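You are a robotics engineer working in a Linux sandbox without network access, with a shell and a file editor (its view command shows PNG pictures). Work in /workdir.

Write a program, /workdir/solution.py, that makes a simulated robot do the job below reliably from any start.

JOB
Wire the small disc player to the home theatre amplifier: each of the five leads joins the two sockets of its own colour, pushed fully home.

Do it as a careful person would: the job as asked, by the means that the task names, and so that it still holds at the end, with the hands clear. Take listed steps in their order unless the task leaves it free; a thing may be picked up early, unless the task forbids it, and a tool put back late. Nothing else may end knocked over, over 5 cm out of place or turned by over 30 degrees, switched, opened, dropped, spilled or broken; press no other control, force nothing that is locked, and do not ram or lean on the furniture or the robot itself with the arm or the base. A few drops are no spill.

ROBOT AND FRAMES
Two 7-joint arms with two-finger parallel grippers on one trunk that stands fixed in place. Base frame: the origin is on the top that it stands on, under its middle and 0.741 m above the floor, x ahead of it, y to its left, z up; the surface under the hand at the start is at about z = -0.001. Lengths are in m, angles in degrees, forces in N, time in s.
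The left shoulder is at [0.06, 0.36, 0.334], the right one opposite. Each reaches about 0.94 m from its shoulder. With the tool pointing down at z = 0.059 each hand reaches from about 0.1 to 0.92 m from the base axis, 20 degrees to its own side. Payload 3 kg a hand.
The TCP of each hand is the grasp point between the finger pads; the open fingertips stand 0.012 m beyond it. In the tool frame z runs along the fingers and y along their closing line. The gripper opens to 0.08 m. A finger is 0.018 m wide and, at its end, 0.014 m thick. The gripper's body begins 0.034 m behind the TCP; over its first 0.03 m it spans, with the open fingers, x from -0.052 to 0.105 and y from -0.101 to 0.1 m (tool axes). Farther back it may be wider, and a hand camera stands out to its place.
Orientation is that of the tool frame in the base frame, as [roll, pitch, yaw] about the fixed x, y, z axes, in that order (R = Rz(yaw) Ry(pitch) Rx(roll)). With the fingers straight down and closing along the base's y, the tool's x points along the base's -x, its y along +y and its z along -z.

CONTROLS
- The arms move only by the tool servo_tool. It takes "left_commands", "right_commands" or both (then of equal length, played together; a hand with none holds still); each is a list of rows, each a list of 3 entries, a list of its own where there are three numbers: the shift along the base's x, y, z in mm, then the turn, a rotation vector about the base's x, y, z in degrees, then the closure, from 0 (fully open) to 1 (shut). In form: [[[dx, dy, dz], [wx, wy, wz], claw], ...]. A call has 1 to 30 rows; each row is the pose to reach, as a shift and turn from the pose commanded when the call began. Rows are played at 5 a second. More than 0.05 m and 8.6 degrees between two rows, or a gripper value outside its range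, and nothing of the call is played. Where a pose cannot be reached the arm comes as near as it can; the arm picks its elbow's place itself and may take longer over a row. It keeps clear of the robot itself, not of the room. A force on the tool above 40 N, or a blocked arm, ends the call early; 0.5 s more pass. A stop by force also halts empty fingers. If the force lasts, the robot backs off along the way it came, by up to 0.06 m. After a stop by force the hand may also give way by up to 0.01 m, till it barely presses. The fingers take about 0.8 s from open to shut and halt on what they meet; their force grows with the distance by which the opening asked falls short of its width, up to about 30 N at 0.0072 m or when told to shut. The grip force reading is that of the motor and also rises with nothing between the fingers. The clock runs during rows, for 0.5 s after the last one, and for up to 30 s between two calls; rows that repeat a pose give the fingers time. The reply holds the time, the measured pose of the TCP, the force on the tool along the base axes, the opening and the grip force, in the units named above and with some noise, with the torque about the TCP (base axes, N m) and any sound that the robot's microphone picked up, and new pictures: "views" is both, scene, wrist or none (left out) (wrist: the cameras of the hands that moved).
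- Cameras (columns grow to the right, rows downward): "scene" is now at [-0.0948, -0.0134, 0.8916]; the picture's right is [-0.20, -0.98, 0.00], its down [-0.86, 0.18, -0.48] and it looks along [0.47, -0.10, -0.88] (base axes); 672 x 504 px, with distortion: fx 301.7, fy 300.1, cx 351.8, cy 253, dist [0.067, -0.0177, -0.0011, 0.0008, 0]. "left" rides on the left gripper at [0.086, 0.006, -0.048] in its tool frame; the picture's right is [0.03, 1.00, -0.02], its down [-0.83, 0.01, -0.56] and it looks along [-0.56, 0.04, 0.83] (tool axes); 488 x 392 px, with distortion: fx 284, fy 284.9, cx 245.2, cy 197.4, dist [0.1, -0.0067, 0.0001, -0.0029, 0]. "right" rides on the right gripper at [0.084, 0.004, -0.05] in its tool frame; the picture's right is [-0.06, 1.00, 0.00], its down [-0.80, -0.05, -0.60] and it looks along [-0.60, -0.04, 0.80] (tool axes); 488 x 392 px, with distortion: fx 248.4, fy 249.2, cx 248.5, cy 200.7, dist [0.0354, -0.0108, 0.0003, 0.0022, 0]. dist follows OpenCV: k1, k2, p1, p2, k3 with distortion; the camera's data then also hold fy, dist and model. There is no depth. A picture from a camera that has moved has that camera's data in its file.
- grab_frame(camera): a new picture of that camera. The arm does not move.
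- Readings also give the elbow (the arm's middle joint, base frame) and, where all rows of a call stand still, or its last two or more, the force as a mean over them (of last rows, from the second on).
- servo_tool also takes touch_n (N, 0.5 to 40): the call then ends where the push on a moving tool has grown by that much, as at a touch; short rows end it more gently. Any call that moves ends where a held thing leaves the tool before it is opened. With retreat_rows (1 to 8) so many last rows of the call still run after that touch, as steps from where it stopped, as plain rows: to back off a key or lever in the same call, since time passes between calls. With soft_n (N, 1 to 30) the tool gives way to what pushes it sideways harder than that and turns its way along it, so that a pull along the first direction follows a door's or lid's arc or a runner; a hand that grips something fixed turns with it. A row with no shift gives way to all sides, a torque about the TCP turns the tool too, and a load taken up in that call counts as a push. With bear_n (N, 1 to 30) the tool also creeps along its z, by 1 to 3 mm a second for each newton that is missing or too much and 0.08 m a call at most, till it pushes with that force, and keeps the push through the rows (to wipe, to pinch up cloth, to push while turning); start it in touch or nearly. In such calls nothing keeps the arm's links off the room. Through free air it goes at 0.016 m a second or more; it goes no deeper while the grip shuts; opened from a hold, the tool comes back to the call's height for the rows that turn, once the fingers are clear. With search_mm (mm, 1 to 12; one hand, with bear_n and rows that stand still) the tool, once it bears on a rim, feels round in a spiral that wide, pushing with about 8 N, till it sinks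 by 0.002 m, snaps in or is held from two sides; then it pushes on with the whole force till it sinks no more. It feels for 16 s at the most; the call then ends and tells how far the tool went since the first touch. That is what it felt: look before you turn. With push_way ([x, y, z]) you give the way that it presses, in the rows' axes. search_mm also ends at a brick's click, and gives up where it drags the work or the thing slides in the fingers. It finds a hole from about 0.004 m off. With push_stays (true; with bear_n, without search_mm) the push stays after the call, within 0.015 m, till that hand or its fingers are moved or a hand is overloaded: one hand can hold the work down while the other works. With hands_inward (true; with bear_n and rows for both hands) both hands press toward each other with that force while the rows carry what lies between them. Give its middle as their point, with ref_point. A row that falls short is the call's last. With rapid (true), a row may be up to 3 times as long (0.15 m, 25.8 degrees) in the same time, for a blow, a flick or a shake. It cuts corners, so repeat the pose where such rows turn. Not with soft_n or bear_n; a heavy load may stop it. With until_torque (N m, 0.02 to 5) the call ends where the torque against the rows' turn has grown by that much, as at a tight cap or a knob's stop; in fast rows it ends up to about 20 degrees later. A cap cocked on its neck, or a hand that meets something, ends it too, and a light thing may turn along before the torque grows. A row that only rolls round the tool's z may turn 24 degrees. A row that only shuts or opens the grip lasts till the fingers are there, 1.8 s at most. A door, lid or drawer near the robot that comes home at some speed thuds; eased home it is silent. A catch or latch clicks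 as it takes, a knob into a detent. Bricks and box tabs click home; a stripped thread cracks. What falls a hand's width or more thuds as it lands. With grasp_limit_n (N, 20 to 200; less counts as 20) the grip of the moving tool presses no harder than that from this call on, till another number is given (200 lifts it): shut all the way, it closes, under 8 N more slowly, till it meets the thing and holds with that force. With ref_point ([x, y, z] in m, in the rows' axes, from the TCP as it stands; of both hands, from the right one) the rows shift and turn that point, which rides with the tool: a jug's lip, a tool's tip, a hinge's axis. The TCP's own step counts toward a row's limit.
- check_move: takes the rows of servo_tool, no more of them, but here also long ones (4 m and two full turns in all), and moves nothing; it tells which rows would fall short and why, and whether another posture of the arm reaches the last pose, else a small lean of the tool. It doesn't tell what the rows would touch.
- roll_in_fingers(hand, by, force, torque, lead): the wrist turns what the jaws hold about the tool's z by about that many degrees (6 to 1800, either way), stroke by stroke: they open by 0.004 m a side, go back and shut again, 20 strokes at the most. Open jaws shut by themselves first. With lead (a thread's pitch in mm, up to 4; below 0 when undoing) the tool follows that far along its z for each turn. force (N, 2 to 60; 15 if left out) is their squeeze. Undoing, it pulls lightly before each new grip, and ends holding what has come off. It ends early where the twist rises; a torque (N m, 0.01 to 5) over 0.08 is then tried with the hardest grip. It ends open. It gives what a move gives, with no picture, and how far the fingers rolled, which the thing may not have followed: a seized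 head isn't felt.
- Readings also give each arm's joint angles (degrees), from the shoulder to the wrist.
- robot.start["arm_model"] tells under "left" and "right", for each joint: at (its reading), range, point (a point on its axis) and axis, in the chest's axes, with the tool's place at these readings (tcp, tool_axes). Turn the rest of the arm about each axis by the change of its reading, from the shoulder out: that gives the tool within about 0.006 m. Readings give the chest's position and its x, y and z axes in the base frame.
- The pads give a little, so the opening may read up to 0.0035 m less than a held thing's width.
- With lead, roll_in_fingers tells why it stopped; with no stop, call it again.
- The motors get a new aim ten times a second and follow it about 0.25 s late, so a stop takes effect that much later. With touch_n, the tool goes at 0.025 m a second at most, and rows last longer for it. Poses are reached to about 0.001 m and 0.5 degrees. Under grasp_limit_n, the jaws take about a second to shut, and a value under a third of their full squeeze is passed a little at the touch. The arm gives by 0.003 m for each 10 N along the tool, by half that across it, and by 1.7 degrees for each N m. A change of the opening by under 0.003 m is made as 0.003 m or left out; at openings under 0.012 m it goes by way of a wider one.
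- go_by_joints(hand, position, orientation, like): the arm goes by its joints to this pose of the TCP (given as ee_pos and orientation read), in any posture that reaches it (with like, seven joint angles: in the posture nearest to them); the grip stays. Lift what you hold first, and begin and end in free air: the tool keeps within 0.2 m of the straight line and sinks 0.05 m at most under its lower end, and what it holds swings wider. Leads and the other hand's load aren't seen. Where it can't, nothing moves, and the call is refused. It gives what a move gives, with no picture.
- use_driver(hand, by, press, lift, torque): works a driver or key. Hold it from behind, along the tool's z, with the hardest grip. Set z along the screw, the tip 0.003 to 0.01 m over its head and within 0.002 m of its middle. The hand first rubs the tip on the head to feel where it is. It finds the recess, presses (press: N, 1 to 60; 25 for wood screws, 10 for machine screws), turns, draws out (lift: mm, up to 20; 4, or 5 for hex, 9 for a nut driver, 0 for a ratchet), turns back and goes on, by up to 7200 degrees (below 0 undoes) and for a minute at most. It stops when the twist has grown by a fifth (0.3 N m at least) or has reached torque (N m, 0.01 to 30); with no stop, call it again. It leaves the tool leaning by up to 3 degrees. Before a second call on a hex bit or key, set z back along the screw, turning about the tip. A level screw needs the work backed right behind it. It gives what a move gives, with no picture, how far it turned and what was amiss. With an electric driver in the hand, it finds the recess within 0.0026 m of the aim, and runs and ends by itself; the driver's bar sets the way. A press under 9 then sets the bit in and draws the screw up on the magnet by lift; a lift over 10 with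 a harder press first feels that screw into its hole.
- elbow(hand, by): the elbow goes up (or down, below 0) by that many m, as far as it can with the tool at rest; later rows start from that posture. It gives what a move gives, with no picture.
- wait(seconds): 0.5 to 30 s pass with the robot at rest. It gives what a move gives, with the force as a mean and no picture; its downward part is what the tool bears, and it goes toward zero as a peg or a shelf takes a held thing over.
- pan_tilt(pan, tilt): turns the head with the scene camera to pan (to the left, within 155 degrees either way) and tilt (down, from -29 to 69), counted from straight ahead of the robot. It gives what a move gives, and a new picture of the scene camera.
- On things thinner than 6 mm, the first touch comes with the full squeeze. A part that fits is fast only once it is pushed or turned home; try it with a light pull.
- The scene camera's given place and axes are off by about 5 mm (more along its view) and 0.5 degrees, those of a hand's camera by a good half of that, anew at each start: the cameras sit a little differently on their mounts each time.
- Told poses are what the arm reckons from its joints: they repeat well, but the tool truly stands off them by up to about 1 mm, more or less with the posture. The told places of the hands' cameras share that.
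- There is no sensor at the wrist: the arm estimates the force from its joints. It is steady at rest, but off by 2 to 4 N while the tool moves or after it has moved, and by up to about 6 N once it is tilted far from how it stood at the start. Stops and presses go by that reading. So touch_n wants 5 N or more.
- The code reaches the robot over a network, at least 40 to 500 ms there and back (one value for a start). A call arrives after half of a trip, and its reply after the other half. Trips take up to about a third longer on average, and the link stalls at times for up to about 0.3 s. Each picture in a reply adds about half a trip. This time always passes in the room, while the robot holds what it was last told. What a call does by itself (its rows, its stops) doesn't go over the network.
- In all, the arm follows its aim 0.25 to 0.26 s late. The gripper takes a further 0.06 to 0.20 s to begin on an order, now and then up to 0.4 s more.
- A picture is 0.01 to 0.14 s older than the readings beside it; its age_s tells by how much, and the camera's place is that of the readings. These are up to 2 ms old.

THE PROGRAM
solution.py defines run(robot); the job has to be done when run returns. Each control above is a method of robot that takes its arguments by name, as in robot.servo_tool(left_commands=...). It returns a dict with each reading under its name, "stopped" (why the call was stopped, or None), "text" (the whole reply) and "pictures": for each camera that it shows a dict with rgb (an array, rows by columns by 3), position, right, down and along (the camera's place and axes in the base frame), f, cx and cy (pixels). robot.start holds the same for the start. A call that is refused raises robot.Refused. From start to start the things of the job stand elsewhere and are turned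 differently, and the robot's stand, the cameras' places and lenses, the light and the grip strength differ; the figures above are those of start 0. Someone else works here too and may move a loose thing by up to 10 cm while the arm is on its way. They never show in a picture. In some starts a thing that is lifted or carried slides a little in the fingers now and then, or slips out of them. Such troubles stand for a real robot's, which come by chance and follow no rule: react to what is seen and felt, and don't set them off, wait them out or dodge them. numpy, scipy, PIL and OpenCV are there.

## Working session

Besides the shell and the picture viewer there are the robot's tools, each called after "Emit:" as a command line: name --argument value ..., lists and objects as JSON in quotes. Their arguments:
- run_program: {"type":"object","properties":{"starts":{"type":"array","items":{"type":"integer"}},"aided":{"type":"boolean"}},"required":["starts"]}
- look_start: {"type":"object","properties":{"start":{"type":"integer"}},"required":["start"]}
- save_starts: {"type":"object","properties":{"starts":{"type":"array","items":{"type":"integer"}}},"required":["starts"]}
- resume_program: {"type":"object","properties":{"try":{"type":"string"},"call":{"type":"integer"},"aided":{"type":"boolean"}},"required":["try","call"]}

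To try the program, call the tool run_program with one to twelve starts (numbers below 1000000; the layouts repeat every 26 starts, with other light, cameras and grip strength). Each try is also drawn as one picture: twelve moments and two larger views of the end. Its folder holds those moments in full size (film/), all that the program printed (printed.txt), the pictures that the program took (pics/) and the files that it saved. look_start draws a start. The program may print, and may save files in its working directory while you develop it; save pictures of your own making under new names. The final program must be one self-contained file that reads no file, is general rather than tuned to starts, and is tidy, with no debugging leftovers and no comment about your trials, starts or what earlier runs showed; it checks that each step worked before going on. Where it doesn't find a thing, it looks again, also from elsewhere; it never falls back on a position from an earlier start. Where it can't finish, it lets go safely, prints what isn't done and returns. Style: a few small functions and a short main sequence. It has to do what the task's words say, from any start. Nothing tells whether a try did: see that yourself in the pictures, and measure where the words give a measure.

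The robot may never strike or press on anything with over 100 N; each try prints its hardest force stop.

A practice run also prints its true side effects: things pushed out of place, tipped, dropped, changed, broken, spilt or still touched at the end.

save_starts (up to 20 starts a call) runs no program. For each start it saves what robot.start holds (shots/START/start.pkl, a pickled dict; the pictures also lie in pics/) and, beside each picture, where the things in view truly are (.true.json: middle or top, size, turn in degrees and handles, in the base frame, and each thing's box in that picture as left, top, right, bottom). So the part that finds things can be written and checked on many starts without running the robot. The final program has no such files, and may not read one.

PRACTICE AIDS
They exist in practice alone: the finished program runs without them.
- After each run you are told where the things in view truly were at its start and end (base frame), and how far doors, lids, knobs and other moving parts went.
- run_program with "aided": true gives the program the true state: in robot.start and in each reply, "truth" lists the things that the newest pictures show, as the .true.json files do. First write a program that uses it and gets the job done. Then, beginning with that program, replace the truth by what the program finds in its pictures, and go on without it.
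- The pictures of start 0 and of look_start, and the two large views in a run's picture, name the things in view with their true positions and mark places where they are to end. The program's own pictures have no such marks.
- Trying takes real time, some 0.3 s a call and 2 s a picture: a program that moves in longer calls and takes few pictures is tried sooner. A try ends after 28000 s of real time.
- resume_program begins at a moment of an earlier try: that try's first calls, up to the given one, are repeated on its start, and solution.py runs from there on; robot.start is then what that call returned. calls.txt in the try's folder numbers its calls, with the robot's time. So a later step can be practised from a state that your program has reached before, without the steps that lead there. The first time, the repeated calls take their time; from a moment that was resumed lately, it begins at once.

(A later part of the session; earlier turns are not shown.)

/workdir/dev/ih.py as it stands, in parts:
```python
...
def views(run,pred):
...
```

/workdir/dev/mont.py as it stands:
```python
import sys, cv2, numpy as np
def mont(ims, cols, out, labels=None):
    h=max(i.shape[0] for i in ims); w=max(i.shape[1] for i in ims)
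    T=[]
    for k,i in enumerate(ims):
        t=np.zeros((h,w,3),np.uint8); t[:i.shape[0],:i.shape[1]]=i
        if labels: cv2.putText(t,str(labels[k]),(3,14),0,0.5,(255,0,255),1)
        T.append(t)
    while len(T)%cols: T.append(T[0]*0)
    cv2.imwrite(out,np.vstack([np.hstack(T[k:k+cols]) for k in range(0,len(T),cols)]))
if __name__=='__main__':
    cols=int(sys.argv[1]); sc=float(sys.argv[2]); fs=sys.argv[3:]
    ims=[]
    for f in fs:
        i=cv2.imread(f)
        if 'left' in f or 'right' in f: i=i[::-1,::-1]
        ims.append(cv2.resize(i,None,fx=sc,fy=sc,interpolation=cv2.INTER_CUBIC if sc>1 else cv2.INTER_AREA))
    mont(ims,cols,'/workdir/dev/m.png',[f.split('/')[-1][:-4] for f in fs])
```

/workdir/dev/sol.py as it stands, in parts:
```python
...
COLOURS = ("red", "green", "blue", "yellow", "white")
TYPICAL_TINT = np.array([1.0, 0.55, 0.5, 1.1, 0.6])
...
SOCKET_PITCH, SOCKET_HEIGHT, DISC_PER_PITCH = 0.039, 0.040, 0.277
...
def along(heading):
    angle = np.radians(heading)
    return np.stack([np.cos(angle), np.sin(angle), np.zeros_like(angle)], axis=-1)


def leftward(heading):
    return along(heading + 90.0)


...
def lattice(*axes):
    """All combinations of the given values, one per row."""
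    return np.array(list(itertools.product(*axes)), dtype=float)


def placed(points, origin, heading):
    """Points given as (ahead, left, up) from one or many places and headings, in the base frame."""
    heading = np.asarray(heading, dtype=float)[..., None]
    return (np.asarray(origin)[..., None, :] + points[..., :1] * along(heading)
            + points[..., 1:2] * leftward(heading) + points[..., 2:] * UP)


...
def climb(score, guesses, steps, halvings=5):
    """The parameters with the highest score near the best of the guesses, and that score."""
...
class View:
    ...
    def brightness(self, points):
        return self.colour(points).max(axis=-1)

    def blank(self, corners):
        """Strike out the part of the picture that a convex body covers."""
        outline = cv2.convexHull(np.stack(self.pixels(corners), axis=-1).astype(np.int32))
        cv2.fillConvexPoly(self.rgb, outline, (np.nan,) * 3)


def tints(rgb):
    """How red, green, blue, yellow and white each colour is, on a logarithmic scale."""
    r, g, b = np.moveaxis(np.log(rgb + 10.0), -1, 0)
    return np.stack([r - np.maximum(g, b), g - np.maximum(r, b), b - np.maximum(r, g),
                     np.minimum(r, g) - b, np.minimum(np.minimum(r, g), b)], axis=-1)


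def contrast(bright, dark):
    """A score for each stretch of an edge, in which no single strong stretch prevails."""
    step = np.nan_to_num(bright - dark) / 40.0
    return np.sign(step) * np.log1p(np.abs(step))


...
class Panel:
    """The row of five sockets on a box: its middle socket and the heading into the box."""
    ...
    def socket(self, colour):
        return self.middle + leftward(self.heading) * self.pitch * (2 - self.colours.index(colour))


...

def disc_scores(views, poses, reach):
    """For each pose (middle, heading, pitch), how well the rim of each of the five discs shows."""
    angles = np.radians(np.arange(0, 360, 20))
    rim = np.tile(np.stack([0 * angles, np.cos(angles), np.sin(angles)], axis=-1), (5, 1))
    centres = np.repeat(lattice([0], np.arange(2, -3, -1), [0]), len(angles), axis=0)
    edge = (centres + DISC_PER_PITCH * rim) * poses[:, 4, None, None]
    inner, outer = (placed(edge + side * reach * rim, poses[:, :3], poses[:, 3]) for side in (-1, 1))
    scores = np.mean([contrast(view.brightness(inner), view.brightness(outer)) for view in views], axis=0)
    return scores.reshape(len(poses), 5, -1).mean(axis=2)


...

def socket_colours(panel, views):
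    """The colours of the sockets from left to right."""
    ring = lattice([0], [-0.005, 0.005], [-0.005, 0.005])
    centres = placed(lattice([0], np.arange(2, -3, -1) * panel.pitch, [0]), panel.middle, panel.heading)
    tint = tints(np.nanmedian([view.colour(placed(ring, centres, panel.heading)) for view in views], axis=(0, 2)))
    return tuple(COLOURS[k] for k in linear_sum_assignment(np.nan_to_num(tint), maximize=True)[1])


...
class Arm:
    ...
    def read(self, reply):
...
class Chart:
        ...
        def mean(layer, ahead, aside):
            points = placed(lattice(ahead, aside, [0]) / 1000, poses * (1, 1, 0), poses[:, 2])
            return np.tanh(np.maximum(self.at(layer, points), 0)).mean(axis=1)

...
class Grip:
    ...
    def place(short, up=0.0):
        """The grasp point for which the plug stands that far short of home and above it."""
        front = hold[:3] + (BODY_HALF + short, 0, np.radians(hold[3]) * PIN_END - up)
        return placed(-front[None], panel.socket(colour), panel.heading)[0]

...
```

View /workdir/dev/m.png

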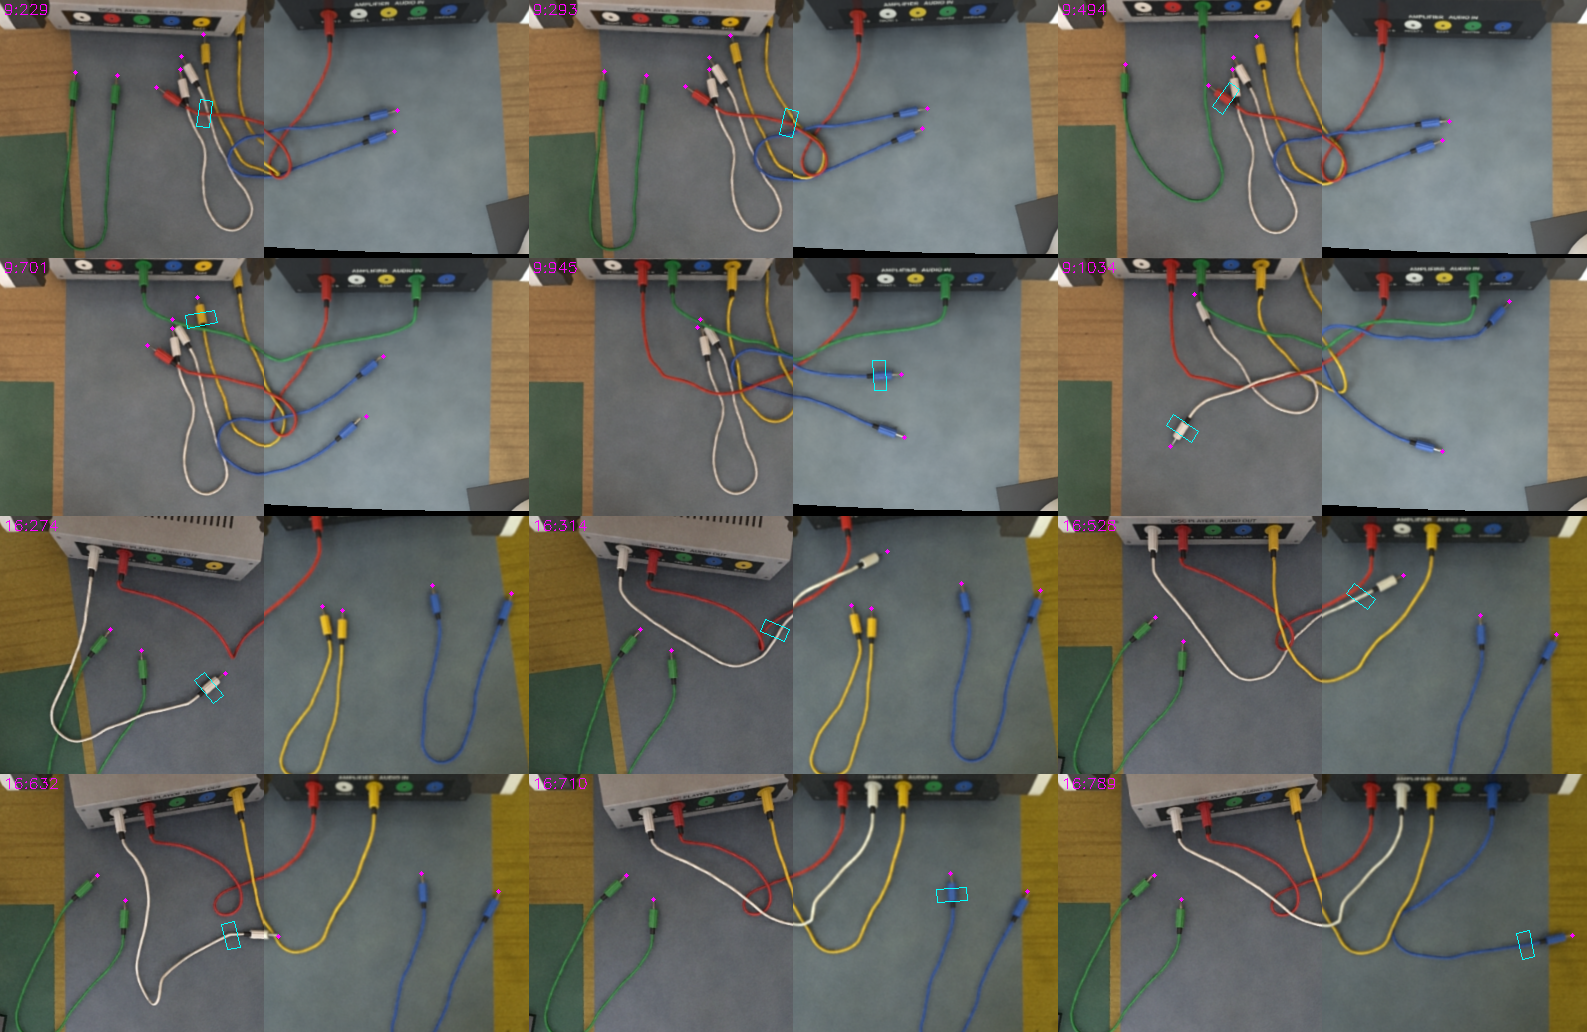

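```bash
cd /workdir/dev; cat > t11.py <<'E'
import sys,pickle,re,numpy as np
from sol import *
np.set_printoptions(precision=1,suppress=True)
for run in sys.argv[1:]:
    print(run); prev=None
    num=lambda s:np.array([float(x) for x in re.findall(r'-?\d+\.?\d*(?:e-?\d+)?',s)])
    for l in open(f'../runs/{run}/log.txt'):
        if '====' in l: name=' '.join(l.split()[1:4])
        if 'FIT' in l: fit=num(l)
        if 'HOLD' in l: hold=num(l)
        if l[0]=='#' and ' p[' in l:
            p=num(re.search(r' p\[(.*?)\]',l).group(1))
            if 'pick_up servo' in l: zg=p[2]
            if 'pick_up/press' in l: zt=p[2]
            if 'insert/reach' in l: pre=p
            cur=p
        if 'SHORT' in l:
            f=lambda p:((p-fit[:3])@leftward(fit[3])/fit[4]+.5)%1*fit[4]-fit[4]/2
            print(f"{name:15s} short {num(l)[0]:5.1f} lat {f(pre)*1e3:4.1f}>{f(cur)*1e3:4.1f} z-fit {(pre[2]-fit[2])*1e3:4.1f}>{(cur[2]-fit[2])*1e3:4.1f} z-grasp {(pre[2]-zg)*1e3:4.1f}>{(cur[2]-zg)*1e3:4.1f} lift {(zg-zt)*1e3:4.1f} pitch {fit[4]*1e3:.1f} hold {hold[:4]} tip {hold[2]+hold[3]*.454+hold[0]*.3:4.1f}")
E
python3 t11.py 017_start9 017_start16 017_start1
```

```text
017_start9
red A left      short   8.9 lat  0.3>-0.2 z-fit  8.8> 8.9 z-grasp 32.6>32.7 lift  1.4 pitch 37.7 hold [-0.2  0.  -1.1  2.8] tip  0.0
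red A left      short  11.6 lat  0.2>-0.4 z-fit  8.8> 8.7 z-grasp 31.8>31.7 lift  1.4 pitch 38.2 hold [-0.2  0.2 -1.4  2.2] tip -0.5
red A left      short  10.1 lat -0.5>-0.2 z-fit  9.0> 9.6 z-grasp 32.4>33.0 lift  1.4 pitch 38.2 hold [-0.5  0.1 -0.4  4.5] tip  1.5
red A left      short  11.3 lat  0.5> 0.2 z-fit  9.0> 8.9 z-grasp 32.6>32.5 lift  0.9 pitch 38.1 hold [ 0.5  0.1 -0.7  3.5] tip  1.1
red A left      short   9.1 lat  0.1>-0.2 z-fit  8.8> 9.7 z-grasp 32.7>33.6 lift  0.9 pitch 37.9 hold [ 0.  -0.1 -1.5  2. ] tip -0.6
red A left      short  11.6 lat -0.4>-0.4 z-fit  9.2> 9.5 z-grasp 32.5>32.8 lift  0.9 pitch 38.2 hold [ 0.   0.5 -1.4  2. ] tip -0.5
red A left      short  -1.3 lat -1.0>-0.1 z-fit  9.8> 9.4 z-grasp 34.0>33.6 lift  0.2 pitch 38.2 hold [-0.2  0.1 -0.2  3. ] tip  1.1
red P left      short   7.8 lat  0.3> 0.1 z-fit  9.2> 9.3 z-grasp 33.4>33.5 lift  1.2 pitch 37.4 hold [-0.5  0.1 -2.2  0.5] tip -2.1
green P left    short   3.0 lat -0.2> 0.7 z-fit  9.8> 8.4 z-grasp 35.3>33.9 lift  0.0 pitch 37.1 hold [ 0.   0.  -0.3  0.2] tip -0.2
green A left    short   3.5 lat -0.3> 0.4 z-fit 10.0> 8.8 z-grasp 35.1>33.9 lift  0.1 pitch 37.2 hold [ 3.2  0.  -0.3  3.2] tip  2.1
blue A left     short  11.4 lat  0.0>-0.3 z-fit  9.2> 9.4 z-grasp 32.5>32.7 lift  1.1 pitch 37.3 hold [ 1.2 -0.1 -1.1  3. ] tip  0.6
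blue A left     short   8.5 lat -0.3>-0.3 z-fit  9.5> 9.2 z-grasp 33.6>33.3 lift  1.1 pitch 36.9 hold [ 0.5  0.2 -0.7  3.2] tip  1.0
blue A left     short   8.9 lat -0.1> 0.0 z-fit  9.1> 9.4 z-grasp 32.9>33.2 lift  1.1 pitch 36.9 hold [ 0.5 -0.1 -1.1  1.8] tip -0.1
yellow P left   short   0.3 lat -0.4>-0.2 z-fit  8.2> 7.9 z-grasp 33.9>33.6 lift  0.1 pitch 36.5 hold [-0.2  0.1 -0.5  2.2] tip  0.4
red P right     short  -2.1 lat -0.1> 0.4 z-fit  8.3> 8.5 z-grasp 33.8>34.0 lift  0.1 pitch 37.0 hold [ 0.  -0.1 -0.4 -1.5] tip -1.1
blue A left     short   9.8 lat  0.7> 0.1 z-fit  8.8> 8.7 z-grasp 32.7>32.6 lift  0.8 pitch 37.4 hold [ 0.2  0.1  0.3 -4.2] tip -1.6
blue A left     short   9.3 lat -0.3>-1.2 z-fit  9.2> 8.3 z-grasp 33.2>32.3 lift  0.8 pitch 37.2 hold [ 0.   0.3  0.8 -3.5] tip -0.8
blue A left     short   5.0 lat -0.9>-0.1 z-fit  9.3> 9.2 z-grasp 34.9>34.8 lift  0.8 pitch 36.5 hold [ 0.2  0.1  1.4 -2. ] tip  0.5
white P right   short   9.0 lat  0.4> 1.0 z-fit  8.8> 9.3 z-grasp 31.8>32.3 lift  0.1 pitch 38.3 hold [-3.2  0.   2.  -9.8] tip -3.4
white P right   short   5.0 lat  0.4> 1.3 z-fit  8.6> 8.9 z-grasp 33.3>33.6 lift  0.1 pitch 37.4 hold [-3.5  0.2  2.6 -7.8] tip -2.0
017_start16
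red A right     short   0.8 lat -0.1> 0.3 z-fit  9.8> 9.2 z-grasp 35.3>34.7 lift  0.6 pitch 37.8 hold [-0.5 -0.2 -0.3  1.8] tip  0.3
red P right     short   0.9 lat  0.1> 1.0 z-fit  8.8> 8.0 z-grasp 35.3>34.5 lift  0.0 pitch 37.4 hold [ 0.   0.1 -0.1  0.2] tip  0.0
white P right   short   0.6 lat  0.4> 0.5 z-fit  8.6> 8.1 z-grasp 34.9>34.4 lift  0.0 pitch 37.5 hold [-0.5 -0.1 -0.2  0.5] tip -0.1
white A left    short   5.1 lat  0.6>-0.6 z-fit  8.4> 9.8 z-grasp 33.8>35.2 lift  1.0 pitch 37.2 hold [-1.   0.3  1.4 -8. ] tip -2.6
yellow P right  short  -4.2 lat -0.5>-1.7 z-fit  9.1> 8.6 z-grasp 35.1>34.6 lift  0.0 pitch 37.6 hold [-0.5  0.  -0.3  0. ] tip -0.5
yellow A left   short   0.3 lat  0.1>-0.4 z-fit  9.2> 8.1 z-grasp 35.5>34.4 lift  0.0 pitch 37.2 hold [ 0.  -0.1 -0.1  0.2] tip -0.0
white A left    short  -3.4 lat -0.5>-0.2 z-fit  8.6> 8.0 z-grasp 35.0>34.4 lift  0.1 pitch 37.0 hold [ 0.  -0.1 -0.2  0.2] tip -0.1
blue A right    short   1.0 lat -0.2> 0.7 z-fit  9.2> 8.3 z-grasp 35.5>34.6 lift  0.0 pitch 37.5 hold [ 0.  0. -0.  0.] tip  0.0
017_start1
white P right   short  -1.8 lat -0.1> 2.0 z-fit  9.5> 8.3 z-grasp 36.0>34.8 lift  0.3 pitch 38.1 hold [-0.2  0.  -0.1  1.2] tip  0.3
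white A right   short   1.6 lat  0.1>-0.1 z-fit  9.2> 9.0 z-grasp 34.7>34.5 lift  1.2 pitch 38.2 hold [-0.5 -0.1 -0.4  1.2] tip -0.0
red A left      short   3.6 lat -0.0>-0.1 z-fit  8.4> 8.6 z-grasp 34.6>34.8 lift  0.0 pitch 38.7 hold [-1.   0.1  0.5  1.5] tip  0.9
red P right     short   3.9 lat -0.0> 0.0 z-fit  9.0> 8.3 z-grasp 35.2>34.5 lift  0.0 pitch 38.3 hold [ 0.2 -0.3  0.2  0.5] tip  0.5
yellow P left   short  -2.6 lat -0.0>-0.2 z-fit  8.7> 8.8 z-grasp 34.7>34.8 lift  0.0 pitch 38.1 hold [-0.8  0.  -0.1  1. ] tip  0.1
yellow A left   short   1.5 lat  0.2> 0.1 z-fit  8.9> 8.7 z-grasp 34.7>34.5 lift  0.9 pitch 37.8 hold [-1.5  0.5  0.2  2.5] tip  0.9
blue A left     short   1.8 lat -0.0>-0.6 z-fit  9.3> 8.6 z-grasp 35.5>34.8 lift  0.0 pitch 37.9 hold [-1.   0.1  0.8  2. ] tip  1.4
blue P left     short  -0.3 lat  0.1> 0.3 z-fit  8.7> 9.2 z-grasp 34.0>34.5 lift  1.4 pitch 38.0 hold [-1.2  0.1 -1.1  0.5] tip -1.3
green P left    short   2.5 lat  0.2> 0.5 z-fit  8.8> 8.1 z-grasp 36.2>35.5 lift  0.0 pitch 37.6 hold [ 0.5  0.1  0.3 -0.5] tip  0.3
```

```bash
cd /workdir/dev; python3 - <<'E'
p='src/a_head.py'; s=open(p).read()
s=s.replace('''def contrast(bright''','''def hue(rgb):
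    """The index in COLOURS that each colour is most like; all greys count as white."""
    strengths = tints(np.nan_to_num(rgb)) / TYPICAL_TINT
    strengths[..., 4] = 0.4
    return np.argmax(strengths, axis=-1)


def contrast(bright''')
open(p,'w').write(s)
p='src/b_panel.py'; s=open(p).read()
i=s.index('def disc_scores'); j=s.index('def socket_colours')
s=s[:i]+'''def disc_scores(view, colours, poses, reach):
    """For each pose (middle, heading, pitch), how well each of the five discs shows, in its colour if known."""
    rim = np.tile(arc(0, 340, 18), (5, 1))
    centres = np.repeat(lattice([0], np.arange(2, -3, -1), [0]), 18, axis=0)
    edge = (centres + DISC_PER_PITCH * rim) * poses[:, 4, None, None]
    inner, outer = (view.colour(placed(edge + side * reach * rim, poses[:, :3], poses[:, 3])).reshape(-1, 5, 18, 3)
                    for side in (-1, 1))
    scores = contrast(inner.max(axis=-1), outer.max(axis=-1)).mean(axis=2)
    for k, colour in enumerate(colours):
        scores[:, k] *= np.minimum(3 * (hue(inner[:, k]) == COLOURS.index(colour)).mean(axis=1), 1)
    return scores


def fit_panel(panel, views, doubt, least=3, level=False):
    """Move a panel to where it shows, within `doubt` of its last place. Tells whether enough discs show."""
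    span = np.arange(-doubt, doubt + 1e-6, 0.004)
    shifts = lattice(span, span, [0], np.linspace(-200, 200, 5) * doubt, [0])
    pose = np.array([*panel.middle, panel.heading, panel.pitch]) + shifts
    for reach, halvings in ((0.004, 1), (0.0015, 2), (0.0006, 4)):
        steps = np.array([1, 1, not level, 700, 0.2 * (len(views) > 1)]) * reach / 2
        pose, _ = climb(lambda poses: sum(disc_scores(view, panel.colours, poses, reach).mean(axis=1) for view in views),
                        pose, steps, halvings)
    shows = np.sum(disc_scores(views[0], panel.colours, pose[None], 0.0015) > 0.25) >= least
    if shows:
        panel.middle, panel.heading, panel.pitch = pose[:3], pose[3], pose[4]
    return shows


'''+s[j:]
open(p,'w').write(s)
p='src/a_head.py'; s=open(p).read()
s=s.replace('''def placed(points''','''def arc(first, last, count):
    """Points on an upright unit circle as (ahead, left, up), counted from its left over its top."""
    return np.roll(along(np.linspace(first, last, count)), 1, axis=-1)


def placed(points''')
open(p,'w').write(s)
E
cat src/*.py > sol.py
cat > t12.py <<'E'
import sys,re,copy,numpy as np
from sol import *
import ih
np.set_printoptions(precision=1,suppress=True)
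num=lambda s:np.array([float(x) for x in re.findall(r'-?\d+\.?\d*(?:e-?\d+)?',s)])
COL=[('white','red','green','blue','yellow'),('red','white','yellow','green','blue')]
for run in sys.argv[1:]:
    V={k:(a,v) for k,a,v in ih.views(run,lambda k,st:'plug_in' in st)}
    fits=[];pit=[]
    for l in open(f'../runs/{run}/log.txt'):
        if '====' in l: col,pk=l.split()[1],int(l.split()[2]); fits=[]
        if 'grab_frame' in l: k=int(l.split()[0][1:])
        if 'FIT' in l:
            if len(pit)<2: pit.append(num(l)[4]); continue
            fits.append((k,num(l)))
            if len(fits)==5:
                f=fits[1][1]; P2=Panel(f[:3],f[3],f[4],COL[pk]); f=fits[0][1]; P=Panel(f[:3],f[3],pit[pk],COL[pk])
                ok0=fit_panel(P,[V[fits[0][0]][1]],0.016); ok=fit_panel(P,[V[fits[1][0]][1]],0.004)
                a=V[fits[2][0]][0]; rel=lambda P,a:np.array([(P.socket(col)-a.position)@along(P.heading)-0.0185,(P.socket(col)-a.position)@leftward(P.heading),(P.socket(col)-a.position)[2]])*1e3
                s=f'{col:6s}{pk} two {rel(P2,a)} one {rel(P,a)} {int(ok0)}{int(ok)} h{P.heading-P2.heading:.1f}'
                for j in (2,3):
                    a,v=V[fits[j][0]]; h=P.heading; ok=fit_panel(P,[v],0.016,2,True); s+=f' | {rel(P,a)[:2]} dh{P.heading-h:.1f} {int(ok)}'
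                f=fits[4][1]; print(s,'after',rel(Panel(f[:3],f[3],f[4],COL[pk]),a)[:2])
E
python3 t12.py 016_start1 016_start25
```

```text
yellow1 two [ 3.8 -0.4 -8.8] one [ 3.1 -0.1 -8.5] 11 h-0.1 | [ 3.1 -0.1] dh0.1 1 | [-7.  -0.7] dh0.9 1 after [-6.9 -1.1]
yellow0 two [-3.   0.5 -8.4] one [ 0.8  0.6 -9.7] 11 h0.1 | [2.2 0.3] dh1.3 1 | [0.5 0.4] dh0.7 1 after [-6.8 -0.4]
white 0 two [ 3.5 -0.5 -8.6] one [ 9.2  0.2 -9.6] 11 h-2.5 | [10.5 -0.3] dh-0.6 1 | [ 1.  -0.5] dh0.1 1 after [-3.8 -0.2]
white 1 two [ 2.7 -0.1 -8.1] one [ 2.8 -0.1 -8.1] 11 h0.2 | [3.4 0.2] dh-0.2 1 | [-15.8  -3. ] dh-3.0 1 after [-7.7 -0.7]
red   0 two [ 1.7 -0.6 -8.3] one [ 3.  -0.5 -8.8] 11 h0.1 | [ 2.9 -0.6] dh0.1 1 | [-3.7 -0.7] dh0.7 1 after [-4.4 -0.5]
blue  0 two [-0.9 -0.3 -8. ] one [ 1.3 -0.3 -8.7] 11 h0.1 | [ 1.3 -0.3] dh0.0 0 | [-7.8 -0.5] dh0.0 1 after [-9.9 -0.3]
yellow1 two [-0.5 -0.  -9. ] one [-1.5  0.2 -8.6] 11 h-0.2 | [-1.4  0.1] dh0.2 1 | [-1.4  0.4] dh-0.0 1 after [-0.4  0.5]
yellow0 two [ 0.5  1.2 -8.5] one [ 2.5  1.4 -9.3] 11 h0.1 | [ 4.9 -0.3] dh1.0 1 | [-0.4 -0.6] dh0.6 1 after [-2.6 -1.5]
white 0 two [-3.9 -1.8 -8.2] one [-5.4 -1.7 -7.6] 11 h-0.3 | [1.  1.7] dh-1.7 1 | [-3.7  0.9] dh0.2 1 after [-0.9  0.4]
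white 1 two [ 1.8 -0.3 -7.6] one [ 2.6 -0.3 -8. ] 11 h-0.1 | [ 2.3 -0.3] dh0.3 1 | [-2.3 -0.2] dh0.1 1 after [-2.5 -0.2]
red   0 two [ 6.2 -0.1 -9.6] one [ 3.3  0.1 -8.6] 11 h-0.2 | [2.8 0.2] dh0.4 1 | [-2.3 -0.6] dh0.3 1 after [ 1.7 -0.6]
green 0 two [ 5.3 -0.3 -8.1] one [ 5.  -0.1 -7.9] 11 h-0.1 | [ 5.  -0.3] dh0.1 1 | [-0.5 -0.4] dh-0.1 1 after [ 0.6 -0.7]
green 1 two [ 3.6 -0.9 -9.3] one [ 2.8 -0.7 -9.2] 11 h-0.1 | [ 2.8 -0.3] dh-0.1 1 | [-2.3 -0.2] dh0.6 1 after [-1.8 -0.7]
blue  0 two [ 0.8 -0.3 -7.1] one [ 2.7 -0.2 -7.8] 11 h0.0 | [2.3 0. ] dh-0.3 1 | [-3.3  0.5] dh-0.5 1 after [-4.2 -0. ]
blue  1 two [ 4.7 -0.1 -8. ] one [ 4.5 -0.  -7.8] 10 h-0.1 | [3.5 0.2] dh-0.6 1 | [-2.7  0.2] dh-1.0 1 after [ 0.2 -0.2]
```

```bash
cd /workdir/dev; cat > t13.py <<'E'
# per-disc free fits: residuals against the row model
import sys,re,copy,numpy as np
from sol import *
import ih
np.set_printoptions(precision=1,suppress=True,linewidth=200)
num=lambda s:np.array([float(x) for x in re.findall(r'-?\d+\.?\d*(?:e-?\d+)?',s)])
run=sys.argv[1]; ks=list(map(int,sys.argv[2].split(',')))
V={k:(a,v) for k,a,v in ih.views(run,lambda k,st:k in ks)}
for l in open(f'../runs/{run}/log.txt'):
    if 'grab_frame' in l: k=int(l.split()[0][1:])
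    if 'FIT' in l and k in ks:
        f=num(l); a,v=V[k]; s=f'{k} {a.side[0]} pitch {f[4]*1e3:.2f} z {f[2]*1e3:.1f} h {f[3]:.1f} off {a.camera_offset*1e3}'
        for j in range(5):
            c=f[:3]+(2-j)*f[4]*leftward(f[3]); rim=arc(0,350,36)
            def sc(q,reach=0.0005):
                pts=lambda r:placed(q[:,None,:3]*(0,1,1)+(q[:,None,:1]+r)*rim,c,f[3])
                return contrast(v.brightness(pts(-reach)),v.brightness(pts(reach))).mean(1)
            q,b=climb(sc,np.array([[DISC_PER_PITCH*f[4],0,0]]),[0.0003]*3,4)
            s+=f' | {q*1e3} {b:.1f}' if b>0.35 else ' | -'
        print(s)
E
python3 t13.py 016_start1 9,15,80,83,96,120,123,136,160,163,177; python3 t13.py 017_start9 9,15,38,41;  grep -n grab_frame ../runs/016_start1/log.txt | head -5
```

```text
9 l pitch 38.40 z 31.7 h -8.4 off [-2.2  0.9 -2.1] | [10.7 -0.3 -0.1] 1.1 | [10.6  0.  -0.1] 0.8 | [10.6  0.1 -0.1] 0.7 | [10.7  0.1 -0.1] 0.7 | [10.7  0.  -0.1] 1.0
15 l pitch 38.50 z 31.7 h -11.9 off [-2.2  0.9 -2.1] | [10.6 -0.4 -0.1] 0.8 | [10.7 -0.1 -0.1] 1.0 | [10.7  0.  -0.1] 0.9 | [10.6  0.1  0. ] 0.6 | [10.7  0.   0. ] 0.6
80 l pitch 38.40 z 30.8 h -8.4 off [-2.2  0.9 -2.1] | [10.6  0.1 -0.1] 0.8 | [10.7  0.1  0. ] 0.9 | [10.7  0.1  0.1] 0.8 | [10.7 -0.2  0. ] 0.7 | -
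83 l pitch 37.59 z 32.3 h -7.9 off [-2.2  0.9 -2.1] | - | [10.3 -0.1  0. ] 0.6 | [10.4  0.1  0.2] 0.9 | [10.4  0.   0.1] 0.7 | [10.3  0.1  0.4] 0.4
96 l pitch 37.59 z 34.2 h -7.4 off [-2.2  0.9 -2.1] | [10.4 -0.1  0. ] 0.6 | [10.4  0.  -0. ] 0.9 | [10.4  0.2 -0.1] 0.7 | [10.4  0.1  0.1] 0.8 | [10.5 -0.   0. ] 0.8
120 r pitch 37.59 z 33.8 h -7.0 off [-3.3  2.   5.4] | [ 9.8  0.5 -0.6] 0.6 | [10.5 -0.   0. ] 0.6 | [10.4  0.1  0. ] 0.7 | [10.4 -0.1 -0.1] 0.6 | -
123 r pitch 38.12 z 32.2 h -7.5 off [-3.3  2.   5.4] | [ 7.6 -1.1  4. ] 0.6 | [10.4 -0.  -0.3] 0.5 | [10.6  0.3 -0.1] 0.7 | - | -
136 r pitch 38.12 z 32.7 h -8.4 off [-3.3  2.   5.4] | [10.7  0.  -0.1] 0.9 | [10.7  0.  -0. ] 0.8 | [10.6  0.   0. ] 0.7 | [10.6  0.  -0. ] 0.7 | -
160 l pitch 38.72 z 31.4 h -10.8 off [-2.2  0.9 -2.1] | [10.7 -0.2 -0. ] 0.6 | - | - | [10.7  0.1  0. ] 0.6 | [10.8 -0.1  0. ] 0.7
163 l pitch 38.51 z 31.9 h -10.8 off [-2.2  0.9 -2.1] | [10.6  0.   0.1] 0.8 | [ 9.  -1.1  1.6] 0.4 | [10.3 -0.1  0.2] 0.4 | [10.6  0.3  0.3] 0.8 | -
177 l pitch 38.51 z 32.2 h -11.0 off [-2.2  0.9 -2.1] | [10.7 -0.3 -0.1] 0.7 | [10.7 -0.1 -0.1] 0.7 | [10.7  0.  -0. ] 0.7 | [10.7 -0.1 -0. ] 0.6 | [10.7 -0.1 -0.1] 0.7
9 l pitch 37.43 z 37.1 h -17.0 off [ 4.2 -0.9 -4.9] | [10.4 -0.3 -0.1] 1.1 | [10.4 -0.1 -0.1] 0.9 | [10.3  0.2 -0.3] 0.7 | [10.4  0.1 -0.3] 0.7 | [10.4 -0.  -0. ] 1.0
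15 l pitch 37.43 z 37.6 h -11.7 off [ 4.2 -0.9 -4.9] | [10.4 -0.5 -0.2] 0.7 | [10.4 -0.1 -0.1] 1.0 | [10.4  0.  -0.1] 0.9 | [10.4  0.1 -0.1] 0.6 | [10.4  0.1 -0.1] 0.6
38 l pitch 37.43 z 38.3 h -11.4 off [ 4.2 -0.9 -4.9] | [11.9  0.4  4.4] 0.4 | [10.3  0.   0.1] 0.9 | [10.4  0.1  0.1] 1.0 | [10.3  0.1  0. ] 0.7 | [10.4 -0.1  0. ] 0.7
41 l pitch 37.70 z 37.6 h -11.7 off [ 4.2 -0.9 -4.9] | - | [10.4  0.  -0.1] 0.9 | [10.4  0.2 -0. ] 1.2 | [10.4 -0.   0.1] 0.8 | -
7:#6 grab_frame left
10:#9 grab_frame left
14:#12 grab_frame left
17:#15 grab_frame left
22:#19 grab_frame left
```

```bash
cd /workdir/dev; python3 - <<'E'
s=open('t12.py').read()
s=s.replace("    fits=[];pit=[]\n","""    for a,v in V.values():
        finger = lattice([-0.011, 0.011], [a.gap / 2 - 0.006, a.gap / 2 + 0.016], [-0.034, 0.014]); finger[2::4, 1] += 0.017
        for side in (-1, 1): v.blank(a.position + a.rotation.apply(finger * (1, side, 1)))
    fits=[];pit=[]
""")
s=s.replace("f=fits[4][1]; print(s,'after',rel(Panel(f[:3],f[3],f[4],COL[pk]),a)[:2])","ok=fit_panel(P,[V[fits[4][0]][1]],0.02); print(s,'after',rel(P,a),int(ok))")
s=s.replace("ok=fit_panel(P,[V[fits[1][0]][1]],0.004)","P2=copy.copy(P); ok=fit_panel(P,[V[fits[1][0]][1]],0.004,2)").replace(' two ',' far ')
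open('t12.py','w').write(s)
E
python3 t12.py 016_start1 016_start25
```

```text
yellow1 far [ 2.7 -0.7 -8.3] one [ 2.8 -0.6 -8.3] 11 h0.1 | [ 3.  -0.2] dh-0.2 1 | [-7.1 -0.4] dh0.6 1 after [-7.8 -1.1 -7.9] 1
yellow0 far [  0.7   0.3 -10.4] one [  3.5   1.  -10.2] 11 h1.0 | [2.7 1. ] dh0.1 1 | [0.8 1.4] dh0.3 1 after [-3.8 -0.6 -8.8] 1
white 0 far [ 3.3 -0.7 -8.7] one [ 3.3 -0.7 -8.7] 10 h0.0 | [ 3.5 -0.3] dh-0.2 1 | [-7.3 -2.3] dh0.0 0 after [-3.  -0.2 -8.6] 1
white 1 far [ 2.8 -0.3 -8.1] one [ 2.9 -0.1 -8. ] 11 h0.2 | [3.1 0.1] dh-0.0 1 | [-7.2 -0.4] dh-0.1 1 after [-7.8 -0.7 -6.7] 1
red   0 far [ 2.3 -0.8 -8.9] one [ 2.3 -0.8 -8.9] 10 h0.0 | [3.  0.1] dh-0.8 1 | [-3.4 -0.6] dh1.3 1 after [-3.3 -0.4 -8.2] 1
blue  0 far [-0.5  0.  -9. ] one [ 1.  -0.3 -8.7] 11 h0.8 | [ 0.9 -0.3] dh0.0 1 | [-9.6  0. ] dh-1.6 1 after [-8.3 -0.4 -8.4] 1
yellow1 far [-1.9 -0.  -8.4] one [-1.4 -0.  -8.6] 11 h-0.1 | [-1.4  0.1] dh0.0 1 | [-1.4  0.5] dh-0.0 1 after [-1.5  0.5 -7.9] 1
yellow0 far [-0.7  0.7 -8.5] one [ 5.5  1.8 -9.8] 11 h1.6 | [7.1 0.2] dh0.6 1 | [ 2.3 -0.3] dh1.1 1 after [-1.3 -1.5 -8.8] 1
white 0 far [-5.2 -2.  -7.4] one [-6.5 -1.4 -7.5] 11 h0.3 | [-0.4  1.5] dh-1.2 1 | [-3.8  1.2] dh-0.9 1 after [-2.7  0.4 -7.4] 1
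white 1 far [ 2.8 -0.3 -8.1] one [ 2.1 -0.7 -8. ] 11 h0.2 | [2.5 0.1] dh-0.5 1 | [-2.  -0.1] dh0.2 1 after [-1.5 -0.2 -8. ] 1
red   0 far [ 2.7 -0.5 -8. ] one [ 3.1 -0.2 -8.6] 11 h-0.0 | [2.8 0.1] dh0.1 1 | [-3.2 -0.3] dh0.5 1 after [-1.4 -0.5 -8. ] 1
green 0 far [ 5.  -0.4 -8. ] one [-0.4  0.1 -7.5] 11 h-3.1 | [ 4.8 -0.5] dh3.4 1 | [-0.5 -0.6] dh-0.1 1 after [ 0.1 -0.8 -7.6] 1
green 1 far [ 3.5 -0.8 -9.1] one [ 2.8 -0.6 -9.3] 11 h-0.2 | [ 2.9 -0.5] dh0.2 1 | [-2.2 -0.2] dh0.5 1 after [-2.2 -0.6 -8.4] 1
blue  0 far [-0.2 -0.2 -7.8] one [ 1.7  0.4 -7.9] 11 h0.6 | [2.6 0.1] dh0.5 1 | [-3.1  0.3] dh-0.4 1 after [-2.3 -0.1 -7.7] 1
blue  1 far [ 2.9  0.  -7.8] one [ 9.7  1.3 -8.9] 11 h2.0 | [8.9 1.1] dh-0.2 1 | [3.1 0.9] dh-0.4 1 after [ 0.3 -0.2 -7.9] 1
```

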